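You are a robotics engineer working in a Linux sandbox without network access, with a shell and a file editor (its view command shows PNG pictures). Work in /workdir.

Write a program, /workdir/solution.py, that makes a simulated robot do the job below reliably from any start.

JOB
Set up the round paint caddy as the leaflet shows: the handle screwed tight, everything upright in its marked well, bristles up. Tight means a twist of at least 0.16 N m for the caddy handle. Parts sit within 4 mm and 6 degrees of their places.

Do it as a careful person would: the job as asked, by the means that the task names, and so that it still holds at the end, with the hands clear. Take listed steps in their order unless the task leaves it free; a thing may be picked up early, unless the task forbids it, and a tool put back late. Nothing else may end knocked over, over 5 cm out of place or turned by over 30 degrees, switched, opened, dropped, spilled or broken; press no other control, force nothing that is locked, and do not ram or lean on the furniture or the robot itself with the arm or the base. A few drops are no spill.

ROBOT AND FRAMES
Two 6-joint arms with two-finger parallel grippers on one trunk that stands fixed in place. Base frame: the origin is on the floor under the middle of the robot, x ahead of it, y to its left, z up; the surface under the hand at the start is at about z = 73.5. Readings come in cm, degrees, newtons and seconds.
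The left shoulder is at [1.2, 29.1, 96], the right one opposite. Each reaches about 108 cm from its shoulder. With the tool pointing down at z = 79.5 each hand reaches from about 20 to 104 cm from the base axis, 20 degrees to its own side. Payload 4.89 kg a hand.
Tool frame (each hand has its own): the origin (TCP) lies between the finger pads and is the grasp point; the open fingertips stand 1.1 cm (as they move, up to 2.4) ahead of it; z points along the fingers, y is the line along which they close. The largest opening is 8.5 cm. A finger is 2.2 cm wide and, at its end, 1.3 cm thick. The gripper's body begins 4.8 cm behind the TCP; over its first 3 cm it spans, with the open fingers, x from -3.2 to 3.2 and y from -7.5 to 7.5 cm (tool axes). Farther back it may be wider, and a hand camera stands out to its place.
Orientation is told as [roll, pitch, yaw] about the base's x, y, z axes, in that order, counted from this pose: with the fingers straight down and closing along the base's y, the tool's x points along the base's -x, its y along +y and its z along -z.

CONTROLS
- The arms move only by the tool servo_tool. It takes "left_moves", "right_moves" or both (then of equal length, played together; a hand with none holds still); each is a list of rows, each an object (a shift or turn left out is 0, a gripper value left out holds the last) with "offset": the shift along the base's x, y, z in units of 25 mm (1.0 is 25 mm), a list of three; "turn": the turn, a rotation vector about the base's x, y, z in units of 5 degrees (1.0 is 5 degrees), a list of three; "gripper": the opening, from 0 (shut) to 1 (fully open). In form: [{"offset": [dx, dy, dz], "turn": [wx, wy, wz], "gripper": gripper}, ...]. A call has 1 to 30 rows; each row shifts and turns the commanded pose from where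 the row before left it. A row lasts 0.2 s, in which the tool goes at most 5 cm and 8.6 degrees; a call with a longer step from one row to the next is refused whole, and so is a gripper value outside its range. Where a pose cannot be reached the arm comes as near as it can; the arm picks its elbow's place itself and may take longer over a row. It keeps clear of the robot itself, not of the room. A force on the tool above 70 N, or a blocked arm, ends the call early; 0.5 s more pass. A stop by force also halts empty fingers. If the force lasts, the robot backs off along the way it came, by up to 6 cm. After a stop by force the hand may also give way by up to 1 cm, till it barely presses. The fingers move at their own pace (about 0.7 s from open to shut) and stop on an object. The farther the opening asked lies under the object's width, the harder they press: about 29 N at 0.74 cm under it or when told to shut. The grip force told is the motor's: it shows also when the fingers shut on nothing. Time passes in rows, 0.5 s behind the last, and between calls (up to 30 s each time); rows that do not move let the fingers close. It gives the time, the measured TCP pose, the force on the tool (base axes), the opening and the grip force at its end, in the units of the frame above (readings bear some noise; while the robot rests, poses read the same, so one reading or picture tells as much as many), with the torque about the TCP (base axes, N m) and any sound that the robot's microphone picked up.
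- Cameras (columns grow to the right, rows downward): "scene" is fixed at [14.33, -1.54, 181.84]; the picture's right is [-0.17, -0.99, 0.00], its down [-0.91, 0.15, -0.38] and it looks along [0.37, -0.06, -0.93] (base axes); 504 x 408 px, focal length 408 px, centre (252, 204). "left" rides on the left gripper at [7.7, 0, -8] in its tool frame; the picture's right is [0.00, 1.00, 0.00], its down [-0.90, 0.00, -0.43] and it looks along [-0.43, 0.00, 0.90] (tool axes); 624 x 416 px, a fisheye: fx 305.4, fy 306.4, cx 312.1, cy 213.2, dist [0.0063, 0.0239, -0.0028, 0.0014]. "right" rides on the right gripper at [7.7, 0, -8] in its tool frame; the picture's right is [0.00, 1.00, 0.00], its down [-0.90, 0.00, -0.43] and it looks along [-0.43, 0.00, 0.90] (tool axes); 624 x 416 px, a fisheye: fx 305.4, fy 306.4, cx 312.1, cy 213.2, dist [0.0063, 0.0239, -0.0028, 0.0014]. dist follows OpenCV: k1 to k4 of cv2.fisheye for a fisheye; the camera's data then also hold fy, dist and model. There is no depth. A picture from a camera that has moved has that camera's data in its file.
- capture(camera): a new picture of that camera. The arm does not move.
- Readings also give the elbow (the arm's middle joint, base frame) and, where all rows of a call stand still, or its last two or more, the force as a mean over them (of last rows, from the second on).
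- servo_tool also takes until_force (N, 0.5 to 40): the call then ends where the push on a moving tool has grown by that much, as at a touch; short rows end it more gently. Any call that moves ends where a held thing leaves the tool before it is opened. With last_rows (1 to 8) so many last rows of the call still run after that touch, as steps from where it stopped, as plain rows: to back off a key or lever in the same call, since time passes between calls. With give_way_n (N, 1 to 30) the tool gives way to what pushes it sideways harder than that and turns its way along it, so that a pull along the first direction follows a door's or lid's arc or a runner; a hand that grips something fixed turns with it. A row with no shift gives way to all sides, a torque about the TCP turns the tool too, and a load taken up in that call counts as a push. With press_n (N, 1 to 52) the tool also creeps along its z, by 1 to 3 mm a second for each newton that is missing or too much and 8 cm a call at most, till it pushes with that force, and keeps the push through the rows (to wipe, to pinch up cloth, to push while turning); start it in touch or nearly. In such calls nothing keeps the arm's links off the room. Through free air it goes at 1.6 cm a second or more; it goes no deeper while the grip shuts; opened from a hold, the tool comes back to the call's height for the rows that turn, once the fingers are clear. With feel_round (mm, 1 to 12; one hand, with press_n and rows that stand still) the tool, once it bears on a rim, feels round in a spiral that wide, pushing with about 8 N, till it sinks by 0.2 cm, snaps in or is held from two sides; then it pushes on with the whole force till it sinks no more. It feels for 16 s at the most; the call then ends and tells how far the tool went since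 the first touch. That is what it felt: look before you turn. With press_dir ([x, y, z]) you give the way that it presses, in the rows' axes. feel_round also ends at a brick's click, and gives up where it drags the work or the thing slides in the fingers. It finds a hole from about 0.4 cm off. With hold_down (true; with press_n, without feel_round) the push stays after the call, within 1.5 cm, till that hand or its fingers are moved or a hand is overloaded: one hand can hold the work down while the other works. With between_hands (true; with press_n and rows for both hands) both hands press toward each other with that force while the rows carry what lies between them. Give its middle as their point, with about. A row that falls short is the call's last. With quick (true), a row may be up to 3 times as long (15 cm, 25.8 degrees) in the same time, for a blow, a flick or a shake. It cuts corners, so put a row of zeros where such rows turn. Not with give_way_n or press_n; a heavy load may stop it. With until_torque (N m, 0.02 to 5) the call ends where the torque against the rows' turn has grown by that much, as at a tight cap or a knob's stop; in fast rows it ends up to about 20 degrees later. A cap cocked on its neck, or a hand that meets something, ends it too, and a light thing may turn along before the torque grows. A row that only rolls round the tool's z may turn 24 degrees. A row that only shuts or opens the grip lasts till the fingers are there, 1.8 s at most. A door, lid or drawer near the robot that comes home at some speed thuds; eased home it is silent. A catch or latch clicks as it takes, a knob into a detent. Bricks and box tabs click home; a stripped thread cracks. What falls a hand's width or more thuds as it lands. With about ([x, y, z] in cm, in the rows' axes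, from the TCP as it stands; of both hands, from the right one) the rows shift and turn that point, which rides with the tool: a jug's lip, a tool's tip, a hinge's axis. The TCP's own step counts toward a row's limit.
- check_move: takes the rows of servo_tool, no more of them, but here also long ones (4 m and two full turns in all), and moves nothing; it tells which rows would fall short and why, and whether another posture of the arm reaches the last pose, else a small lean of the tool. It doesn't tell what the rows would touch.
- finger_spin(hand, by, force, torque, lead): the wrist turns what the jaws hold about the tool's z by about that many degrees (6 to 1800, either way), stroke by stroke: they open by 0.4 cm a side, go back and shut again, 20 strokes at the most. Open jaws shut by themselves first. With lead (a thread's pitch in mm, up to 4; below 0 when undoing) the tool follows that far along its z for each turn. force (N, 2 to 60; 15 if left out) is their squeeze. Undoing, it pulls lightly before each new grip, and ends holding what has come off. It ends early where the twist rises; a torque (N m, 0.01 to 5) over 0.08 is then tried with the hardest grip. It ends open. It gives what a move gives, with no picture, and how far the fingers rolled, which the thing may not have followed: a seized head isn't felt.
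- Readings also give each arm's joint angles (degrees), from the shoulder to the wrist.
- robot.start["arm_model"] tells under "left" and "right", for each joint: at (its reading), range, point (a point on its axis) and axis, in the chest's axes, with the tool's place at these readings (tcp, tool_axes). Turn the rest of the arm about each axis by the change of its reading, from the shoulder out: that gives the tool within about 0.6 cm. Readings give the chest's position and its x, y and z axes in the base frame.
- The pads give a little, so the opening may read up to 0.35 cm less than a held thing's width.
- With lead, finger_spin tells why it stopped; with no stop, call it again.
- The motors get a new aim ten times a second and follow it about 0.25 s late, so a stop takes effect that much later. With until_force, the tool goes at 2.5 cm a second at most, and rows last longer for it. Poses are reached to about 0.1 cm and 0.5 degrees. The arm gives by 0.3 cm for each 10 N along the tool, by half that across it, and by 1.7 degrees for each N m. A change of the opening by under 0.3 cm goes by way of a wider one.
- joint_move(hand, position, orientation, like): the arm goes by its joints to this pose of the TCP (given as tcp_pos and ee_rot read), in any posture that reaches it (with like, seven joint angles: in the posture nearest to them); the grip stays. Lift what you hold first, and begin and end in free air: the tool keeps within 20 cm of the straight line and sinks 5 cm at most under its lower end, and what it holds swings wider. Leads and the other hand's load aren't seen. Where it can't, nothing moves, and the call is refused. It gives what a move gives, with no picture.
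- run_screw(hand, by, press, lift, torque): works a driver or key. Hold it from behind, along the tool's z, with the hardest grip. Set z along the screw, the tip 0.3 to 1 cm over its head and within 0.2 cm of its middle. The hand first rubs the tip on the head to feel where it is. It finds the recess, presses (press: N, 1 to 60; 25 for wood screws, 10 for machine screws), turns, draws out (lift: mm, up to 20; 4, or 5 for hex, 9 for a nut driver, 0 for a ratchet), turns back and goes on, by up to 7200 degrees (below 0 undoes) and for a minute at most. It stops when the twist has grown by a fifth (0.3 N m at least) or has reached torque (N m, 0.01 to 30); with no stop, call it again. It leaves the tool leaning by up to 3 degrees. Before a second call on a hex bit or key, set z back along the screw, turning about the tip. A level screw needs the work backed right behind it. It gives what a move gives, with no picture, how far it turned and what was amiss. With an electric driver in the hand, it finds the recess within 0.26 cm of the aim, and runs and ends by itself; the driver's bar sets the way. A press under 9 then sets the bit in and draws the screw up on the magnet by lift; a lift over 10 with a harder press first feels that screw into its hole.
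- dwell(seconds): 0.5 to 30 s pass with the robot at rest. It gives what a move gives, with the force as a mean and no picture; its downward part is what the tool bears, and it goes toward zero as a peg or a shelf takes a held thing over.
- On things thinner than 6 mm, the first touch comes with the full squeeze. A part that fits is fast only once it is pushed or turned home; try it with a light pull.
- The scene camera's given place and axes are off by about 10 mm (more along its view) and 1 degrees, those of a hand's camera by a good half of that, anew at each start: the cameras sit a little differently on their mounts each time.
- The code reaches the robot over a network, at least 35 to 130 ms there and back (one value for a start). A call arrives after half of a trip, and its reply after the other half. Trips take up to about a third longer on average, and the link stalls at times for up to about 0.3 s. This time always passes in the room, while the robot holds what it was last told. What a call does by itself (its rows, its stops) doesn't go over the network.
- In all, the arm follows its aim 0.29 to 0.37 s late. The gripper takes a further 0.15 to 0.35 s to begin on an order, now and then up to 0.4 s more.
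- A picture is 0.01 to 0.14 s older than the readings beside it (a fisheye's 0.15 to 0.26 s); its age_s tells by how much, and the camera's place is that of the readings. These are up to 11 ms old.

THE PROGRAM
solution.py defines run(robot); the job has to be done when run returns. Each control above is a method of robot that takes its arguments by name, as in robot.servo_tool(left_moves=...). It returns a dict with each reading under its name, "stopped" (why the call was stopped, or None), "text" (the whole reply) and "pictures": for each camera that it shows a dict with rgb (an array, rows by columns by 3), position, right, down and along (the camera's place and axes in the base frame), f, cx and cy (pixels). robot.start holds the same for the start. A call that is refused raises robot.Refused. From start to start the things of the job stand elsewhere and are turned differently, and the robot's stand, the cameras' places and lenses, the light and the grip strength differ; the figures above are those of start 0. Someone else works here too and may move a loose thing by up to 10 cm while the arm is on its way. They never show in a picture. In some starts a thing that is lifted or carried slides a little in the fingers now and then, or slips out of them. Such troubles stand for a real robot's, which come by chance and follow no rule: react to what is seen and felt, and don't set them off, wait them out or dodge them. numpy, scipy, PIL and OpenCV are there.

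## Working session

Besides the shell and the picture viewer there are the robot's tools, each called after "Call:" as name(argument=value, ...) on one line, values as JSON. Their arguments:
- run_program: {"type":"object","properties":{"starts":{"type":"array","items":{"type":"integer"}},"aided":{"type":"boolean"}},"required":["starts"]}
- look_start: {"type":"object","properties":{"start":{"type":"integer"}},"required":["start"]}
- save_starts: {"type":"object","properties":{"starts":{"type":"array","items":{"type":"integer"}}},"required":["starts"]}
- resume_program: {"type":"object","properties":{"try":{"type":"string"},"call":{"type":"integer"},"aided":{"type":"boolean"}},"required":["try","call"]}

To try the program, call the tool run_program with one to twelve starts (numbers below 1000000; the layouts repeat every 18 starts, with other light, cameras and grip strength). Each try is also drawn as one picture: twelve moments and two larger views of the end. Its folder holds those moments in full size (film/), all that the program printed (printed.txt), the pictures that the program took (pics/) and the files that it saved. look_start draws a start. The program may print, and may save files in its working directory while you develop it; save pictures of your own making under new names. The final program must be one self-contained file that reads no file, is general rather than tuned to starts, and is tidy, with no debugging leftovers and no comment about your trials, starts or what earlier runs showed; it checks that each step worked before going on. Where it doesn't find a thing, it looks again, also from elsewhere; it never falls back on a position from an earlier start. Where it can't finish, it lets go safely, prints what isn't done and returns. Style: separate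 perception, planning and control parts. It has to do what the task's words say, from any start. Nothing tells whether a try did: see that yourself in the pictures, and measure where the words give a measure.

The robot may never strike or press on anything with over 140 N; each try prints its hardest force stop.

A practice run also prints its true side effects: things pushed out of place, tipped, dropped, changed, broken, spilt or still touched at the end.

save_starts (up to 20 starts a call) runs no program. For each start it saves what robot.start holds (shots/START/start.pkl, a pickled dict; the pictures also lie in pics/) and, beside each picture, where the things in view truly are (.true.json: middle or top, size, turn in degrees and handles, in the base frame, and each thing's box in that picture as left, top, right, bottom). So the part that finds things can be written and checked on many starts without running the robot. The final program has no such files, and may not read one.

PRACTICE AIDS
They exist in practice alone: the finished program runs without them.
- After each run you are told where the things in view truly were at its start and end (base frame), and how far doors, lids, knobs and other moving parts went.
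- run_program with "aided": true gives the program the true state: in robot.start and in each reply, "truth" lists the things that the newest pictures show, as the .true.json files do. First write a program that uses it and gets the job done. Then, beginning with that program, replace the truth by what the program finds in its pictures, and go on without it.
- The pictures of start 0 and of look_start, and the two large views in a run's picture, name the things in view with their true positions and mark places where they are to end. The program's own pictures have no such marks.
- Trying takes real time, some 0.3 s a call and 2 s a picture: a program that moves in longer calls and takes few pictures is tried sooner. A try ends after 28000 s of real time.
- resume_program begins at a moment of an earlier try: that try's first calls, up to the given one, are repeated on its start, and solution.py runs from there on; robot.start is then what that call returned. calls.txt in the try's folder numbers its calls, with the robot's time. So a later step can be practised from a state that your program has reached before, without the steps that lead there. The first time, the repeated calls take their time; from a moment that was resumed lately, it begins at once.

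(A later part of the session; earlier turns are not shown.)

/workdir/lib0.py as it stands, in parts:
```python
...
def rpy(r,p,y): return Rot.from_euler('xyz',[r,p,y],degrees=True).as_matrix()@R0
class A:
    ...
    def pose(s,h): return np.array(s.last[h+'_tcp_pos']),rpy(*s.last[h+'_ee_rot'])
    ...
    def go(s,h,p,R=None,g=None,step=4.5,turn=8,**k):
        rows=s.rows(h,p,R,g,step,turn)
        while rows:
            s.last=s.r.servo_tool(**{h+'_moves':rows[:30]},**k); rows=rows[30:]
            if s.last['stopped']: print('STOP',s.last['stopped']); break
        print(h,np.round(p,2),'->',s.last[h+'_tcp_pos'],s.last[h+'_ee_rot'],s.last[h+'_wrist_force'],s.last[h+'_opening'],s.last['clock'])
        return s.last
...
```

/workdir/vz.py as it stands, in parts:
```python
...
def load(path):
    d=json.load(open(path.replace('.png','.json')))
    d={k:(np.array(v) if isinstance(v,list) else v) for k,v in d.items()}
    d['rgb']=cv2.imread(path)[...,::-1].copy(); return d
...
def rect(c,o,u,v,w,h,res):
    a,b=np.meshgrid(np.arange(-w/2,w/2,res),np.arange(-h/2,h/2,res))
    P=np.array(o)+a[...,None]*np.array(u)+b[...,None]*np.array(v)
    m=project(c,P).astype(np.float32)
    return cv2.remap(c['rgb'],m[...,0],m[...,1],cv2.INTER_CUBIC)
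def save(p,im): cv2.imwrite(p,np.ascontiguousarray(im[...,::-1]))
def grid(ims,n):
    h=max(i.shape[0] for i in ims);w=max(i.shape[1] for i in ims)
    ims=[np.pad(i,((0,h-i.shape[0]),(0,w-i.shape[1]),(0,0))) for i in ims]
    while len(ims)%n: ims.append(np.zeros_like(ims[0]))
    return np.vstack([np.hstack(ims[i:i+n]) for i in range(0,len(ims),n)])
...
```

View /workdir/v/a.png

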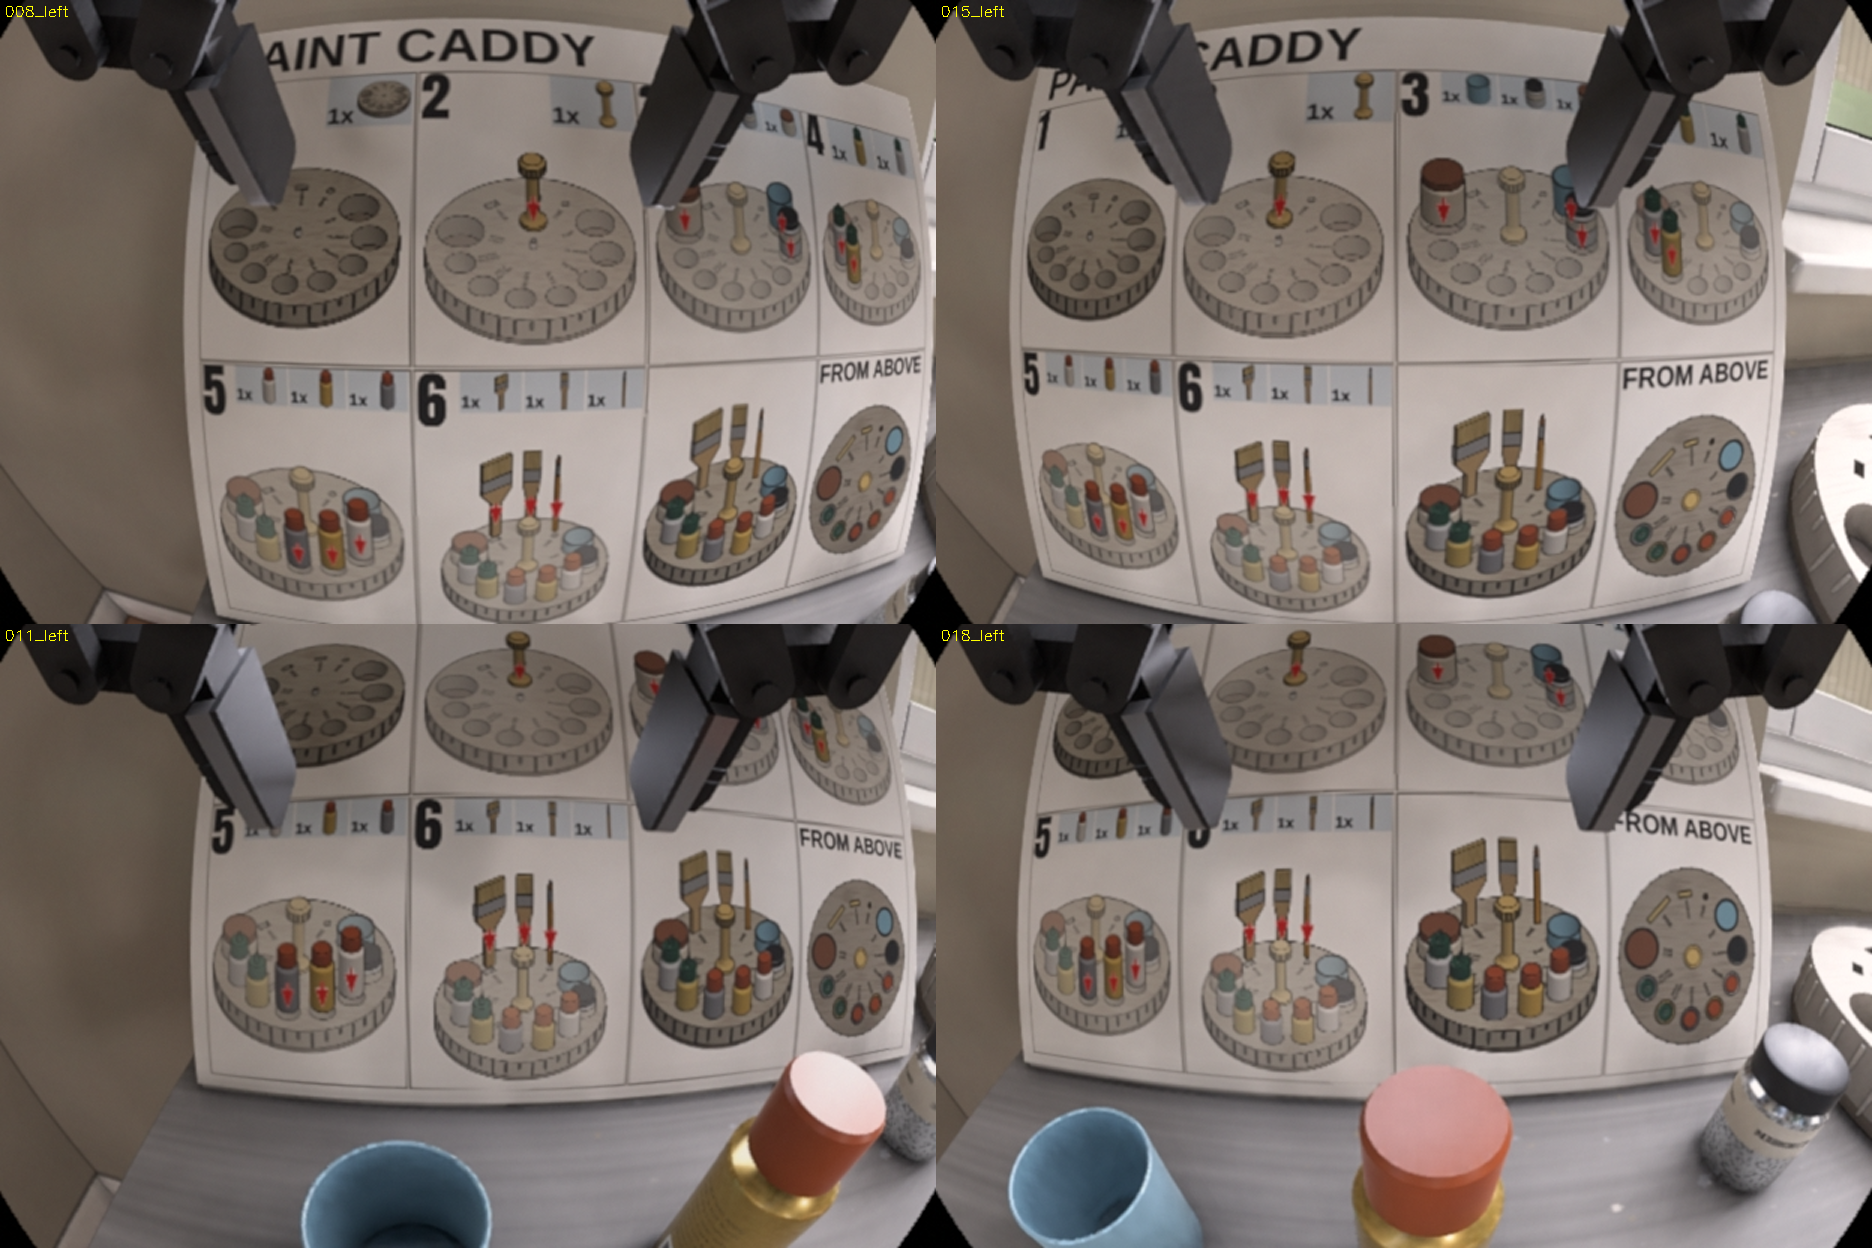

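View /workdir/v/b.png

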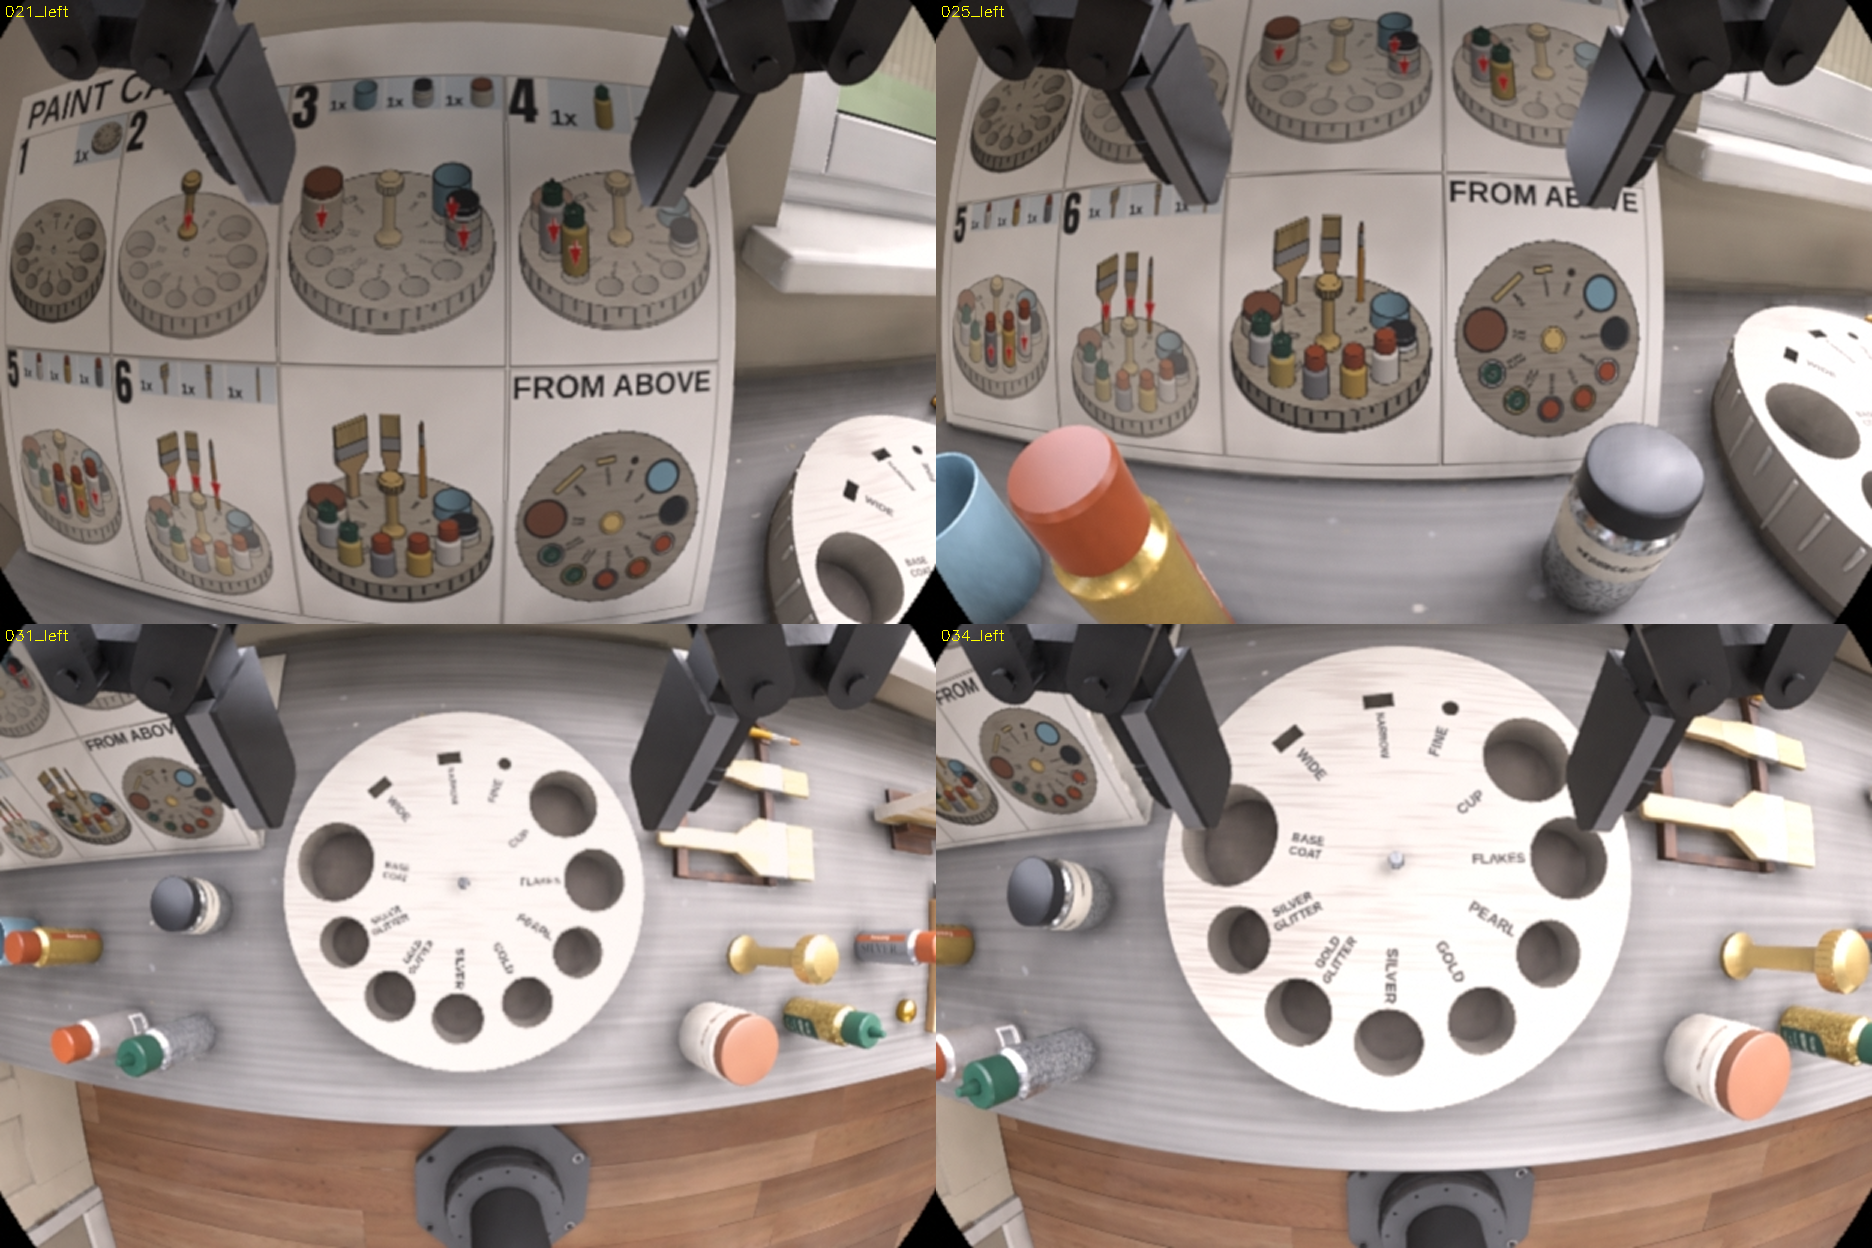

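View /workdir/v/c.png

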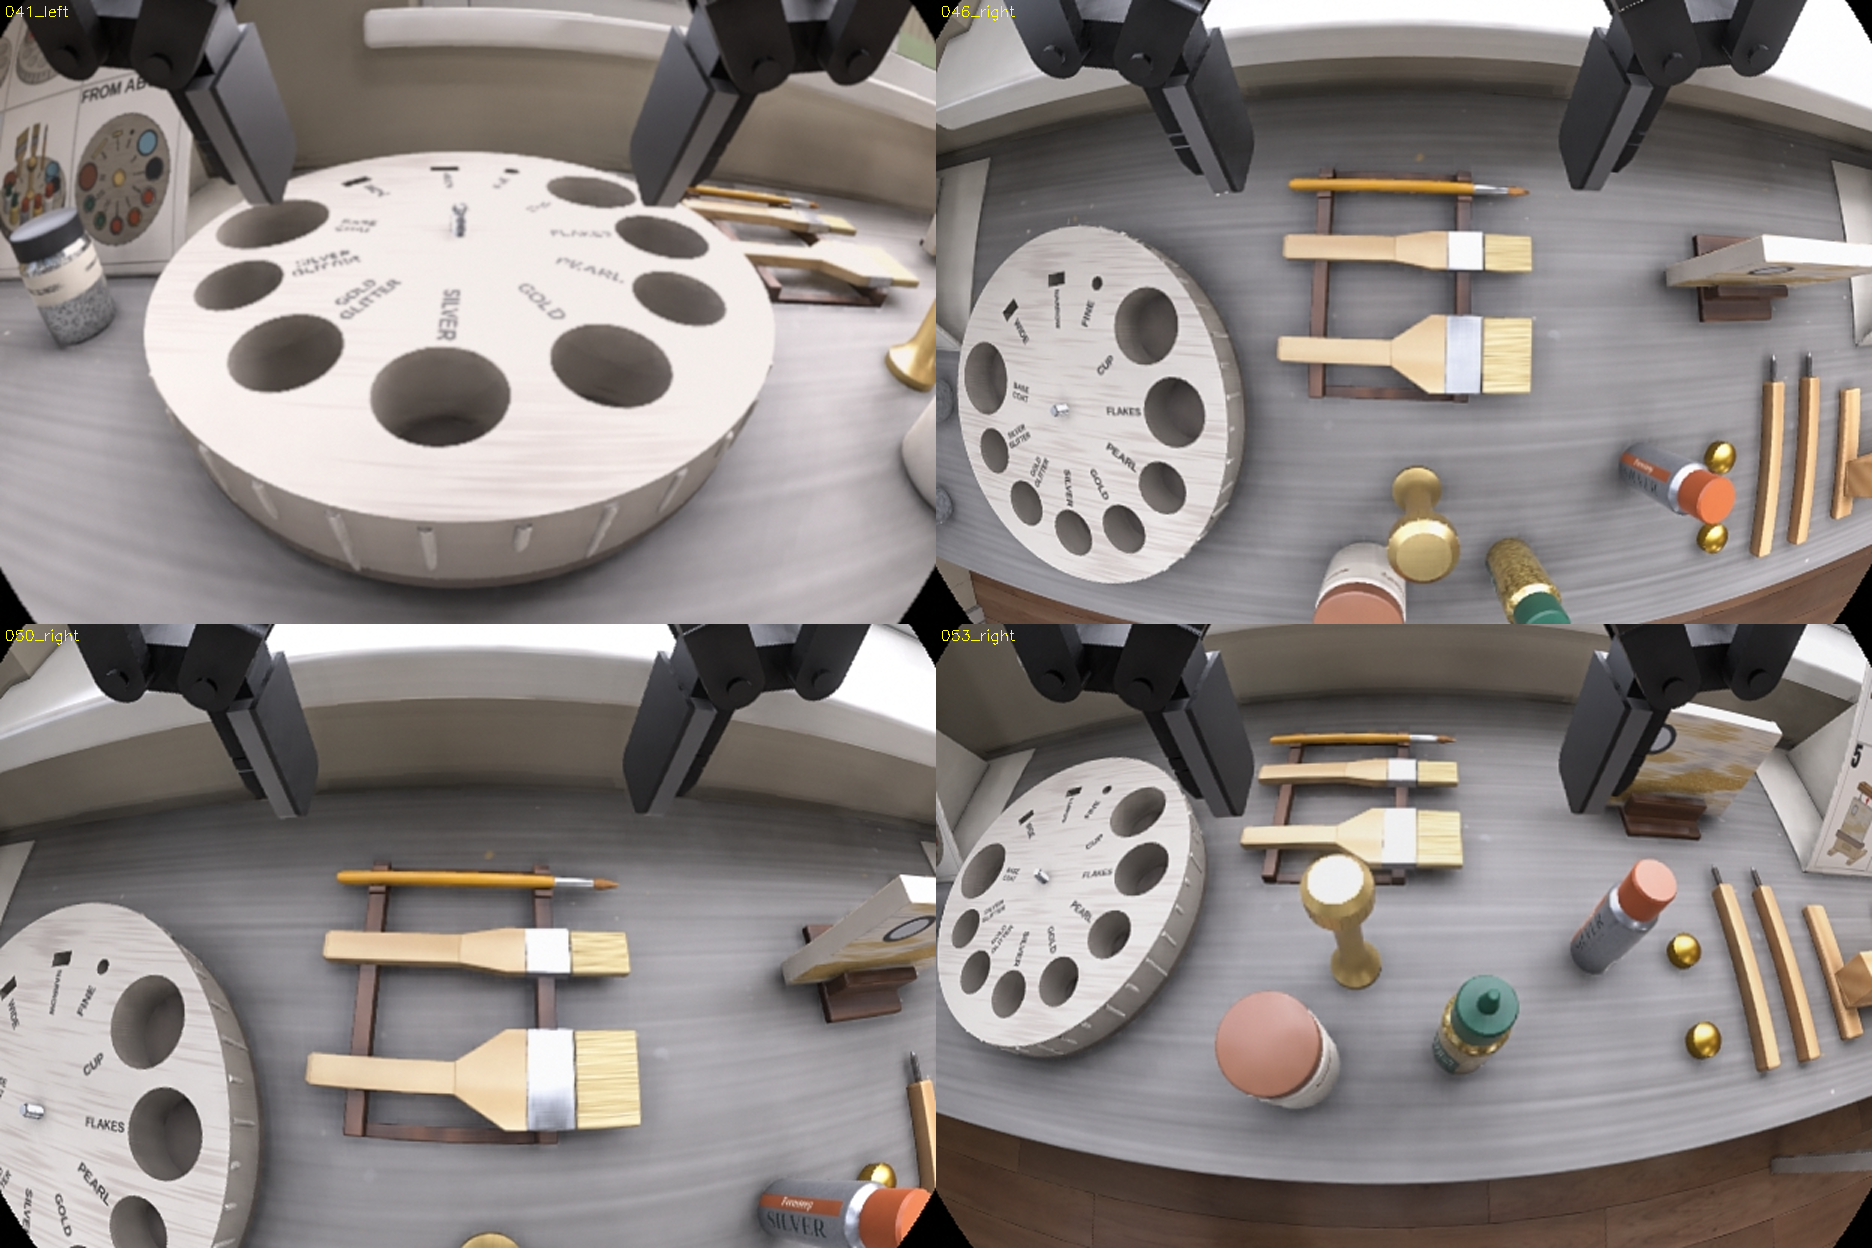

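```bash
cd /workdir; cat > t.py <<'E'
from vz import *
c=load('runs/003_start1/pics/034_left.png')
a=np.radians(-92)
u=np.array([np.cos(a),np.sin(a),0]); v=np.array([np.sin(a),-np.cos(a),0])
im=rect(c,[70,10.1,79.2],u,v,30,30,0.04)
g=cv2.cvtColor(im,cv2.COLOR_RGB2GRAY)
n,l,st,ce=cv2.connectedComponentsWithStats((g<170).astype(np.uint8))
for i in range(1,n):
    if st[i,4]>300 and st[i,4]<30000:
        p=ce[i]*0.04-15
        r=cv2.minAreaRect(np.argwhere(l==i)[:,::-1].astype(np.float32))
        print(np.round([p[0],-p[1]],2),'r %.2f ang %.1f'%(np.hypot(*p),np.degrees(np.arctan2(-p[1],p[0]))),'dia %.2f'%(2*np.sqrt(st[i,4]/np.pi)*0.04),np.round(np.array(r[1])*0.04,2),round(r[2]))
save('v/a.png',im)
ims=[]
for s in range(18):
    d=pickle.load(open(f'shots/{s}/start.pkl','rb'))
    t=json.load(open(f'shots/{s}/pics/000_scene.true.json'))['things'][0]
    a=np.radians(t['yaw'])
    u=np.array([np.cos(a),np.sin(a),0]); v=np.array([np.sin(a),-np.cos(a),0])
    o=np.array(t['centre'][:2]+[79.2])
    c=min((d['pictures'][k] for k in('left','right')),key=lambda c:np.linalg.norm(c['position']-o))
    ims.append(rect(c,o,u,v,30,30,0.1))
save('v/b.png',grid(ims,6))
E
python3 t.py
```

```text
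[-1.57  9.01] r 9.14 ang 99.9 dia 1.40 [0.93 1.71] 81
[2.47 8.7 ] r 9.04 ang 74.1 dia 0.92 [0.84 0.92] 90
[-6.47  6.7 ] r 9.32 ang 134.0 dia 1.40 [0.92 1.7 ] 48
[-5.03  5.15] r 7.19 ang 134.3 dia 0.93 [2.   0.54] 48
[-8.49 -4.49] r 9.60 ang -152.1 dia 3.63 [3.6 3.6] 90
[ 7.99 -4.64] r 9.24 ang -30.1 dia 3.56 [3.48 3.52] 90
[-5.08 -8.14] r 9.60 ang -122.0 dia 3.61 [3.59 3.56] 45
[ 4.55 -8.22] r 9.39 ang -61.1 dia 3.56 [3.52 3.52] 90
[-0.27 -9.51] r 9.51 ang -91.6 dia 3.58 [3.48 3.56] 90
[ 14.68 -12.09] r 19.02 ang -39.5 dia 1.73 [4.84 0.92] 90
```

View /workdir/v/b.png

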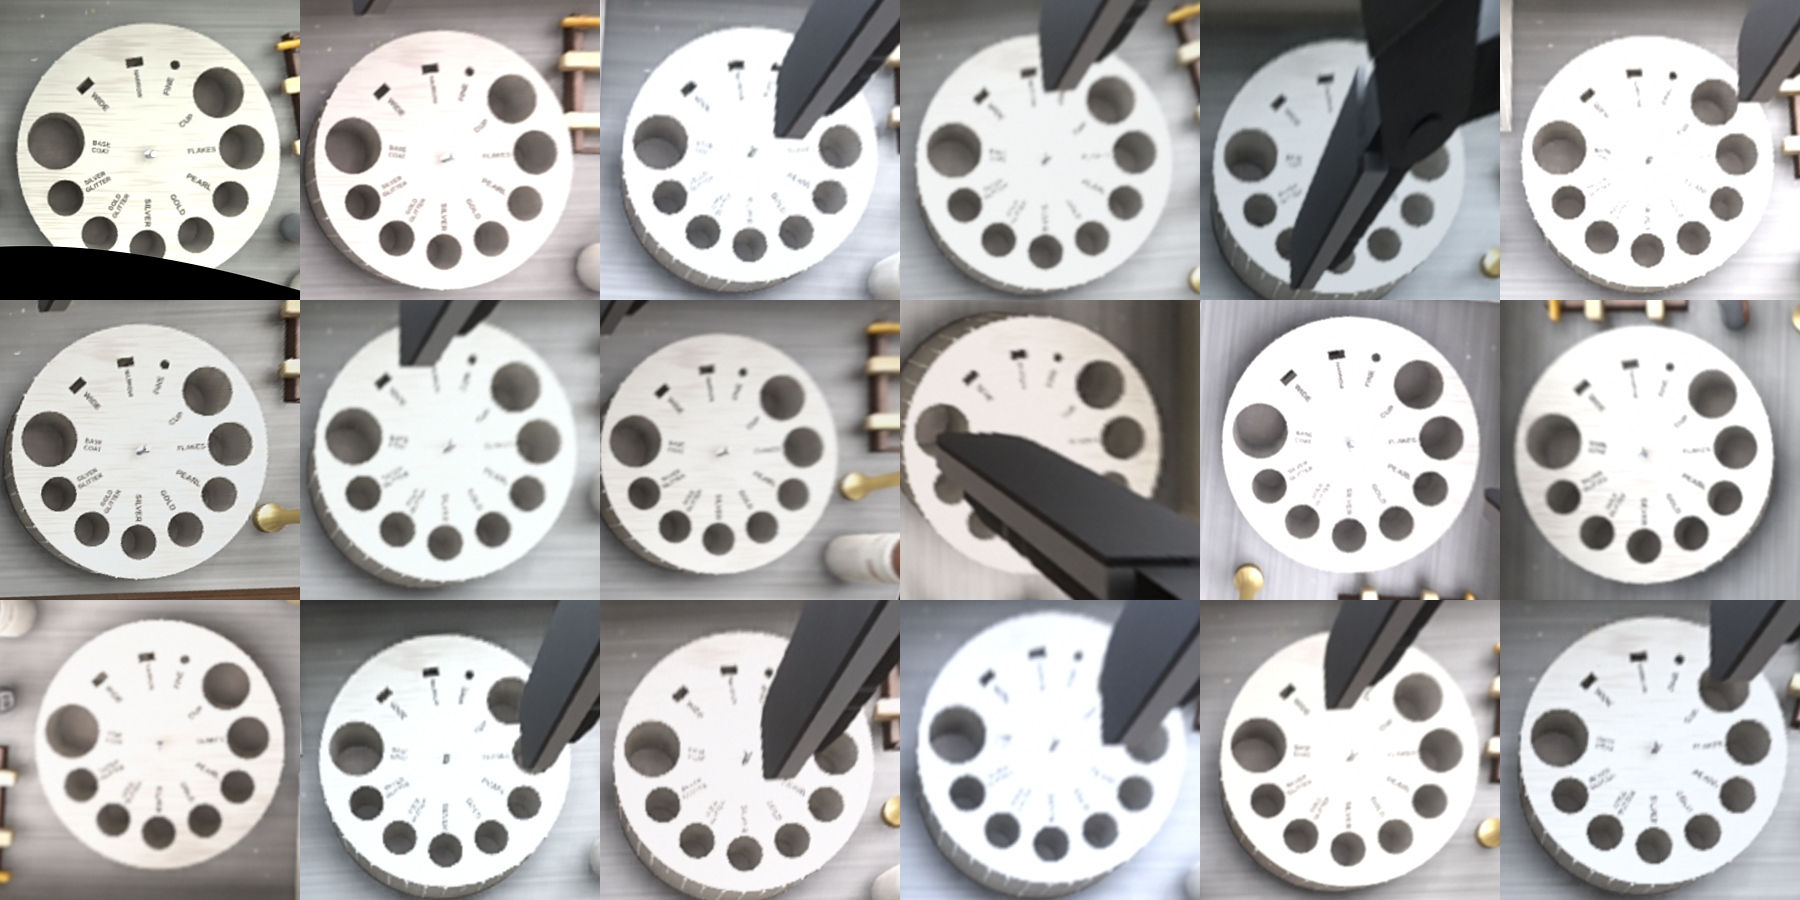

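```bash
cd /workdir; cat lib0.py > solution.py; cat >> solution.py <<'E'
def look(cam,pitch,yaw,roll=0):
    R=Rot.from_euler('z',yaw,degrees=True).as_matrix()@rpy(roll,pitch,0)
    return np.array(cam,float)-R@np.array([7.7,0,-8]),R
def run(robot):
    a=A(robot)
    T={t['name']:t for t in robot.start['truth']}
    c=np.array(T['round paint caddy']['centre']); c[2]=78.5
    log=[]
    def snap(h,tag):
        a.last=robot.dwell(seconds=0.5)
        r=robot.capture(camera=h)
        p=dict(r['pictures'][h]); p['tcp']=a.last[h+'_tcp_pos']; p['rot']=a.last[h+'_ee_rot']; p['hand']=h; p['tag']=tag; p['q']=a.last[h+'_joint angles']
        print('  snap',p['tcp'],p['rot'],p['position'])
        log.append(p)
    for h in ('left','right'):
        p,R=a.pose(h); a.go(h,[p[0],p[1],108])
    a.go('right',[50,-45,108]); 
    for h,s in (('left',1),('right',-1)):
        for dx,dy,pitch in ((-22,42,5),(-20,22,5),(-2,22,28)):
            a.go(h,*look([c[0]+dx,c[1]+s*dy,116],pitch,0)); snap(h,'survey')
        for dx,dy,z,pitch,yaw in ((-12,0,106,0,0),(-3,0,100,20,0),(0,s*11,102,0,-s*90),(0,-s*11,102,0,s*90),(-9,s*3,96,0,0)):
            a.go(h,*look([c[0]+dx,c[1]+dy,z],pitch,yaw)); snap(h,'calib')
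        if h=='left':
            tp=np.array([c[0]-5,c[1],95.])
            for i in range(4):
                a.go(h,tp,rpy(0,0,0)); a.last=robot.dwell(seconds=0.5); print('   dwell',a.last[h+'_tcp_pos'],a.last[h+'_ee_rot']); a.last=robot.dwell(seconds=0.5); print('   dwell',a.last[h+'_tcp_pos'],a.last[h+'_ee_rot'])
        a.go(h,[50,s*45,108],rpy(0,0,0))
    pickle.dump({'pics':log,'truth':robot.start['truth']},open('log.pkl','wb'))
E
```

```text
(no output)
```

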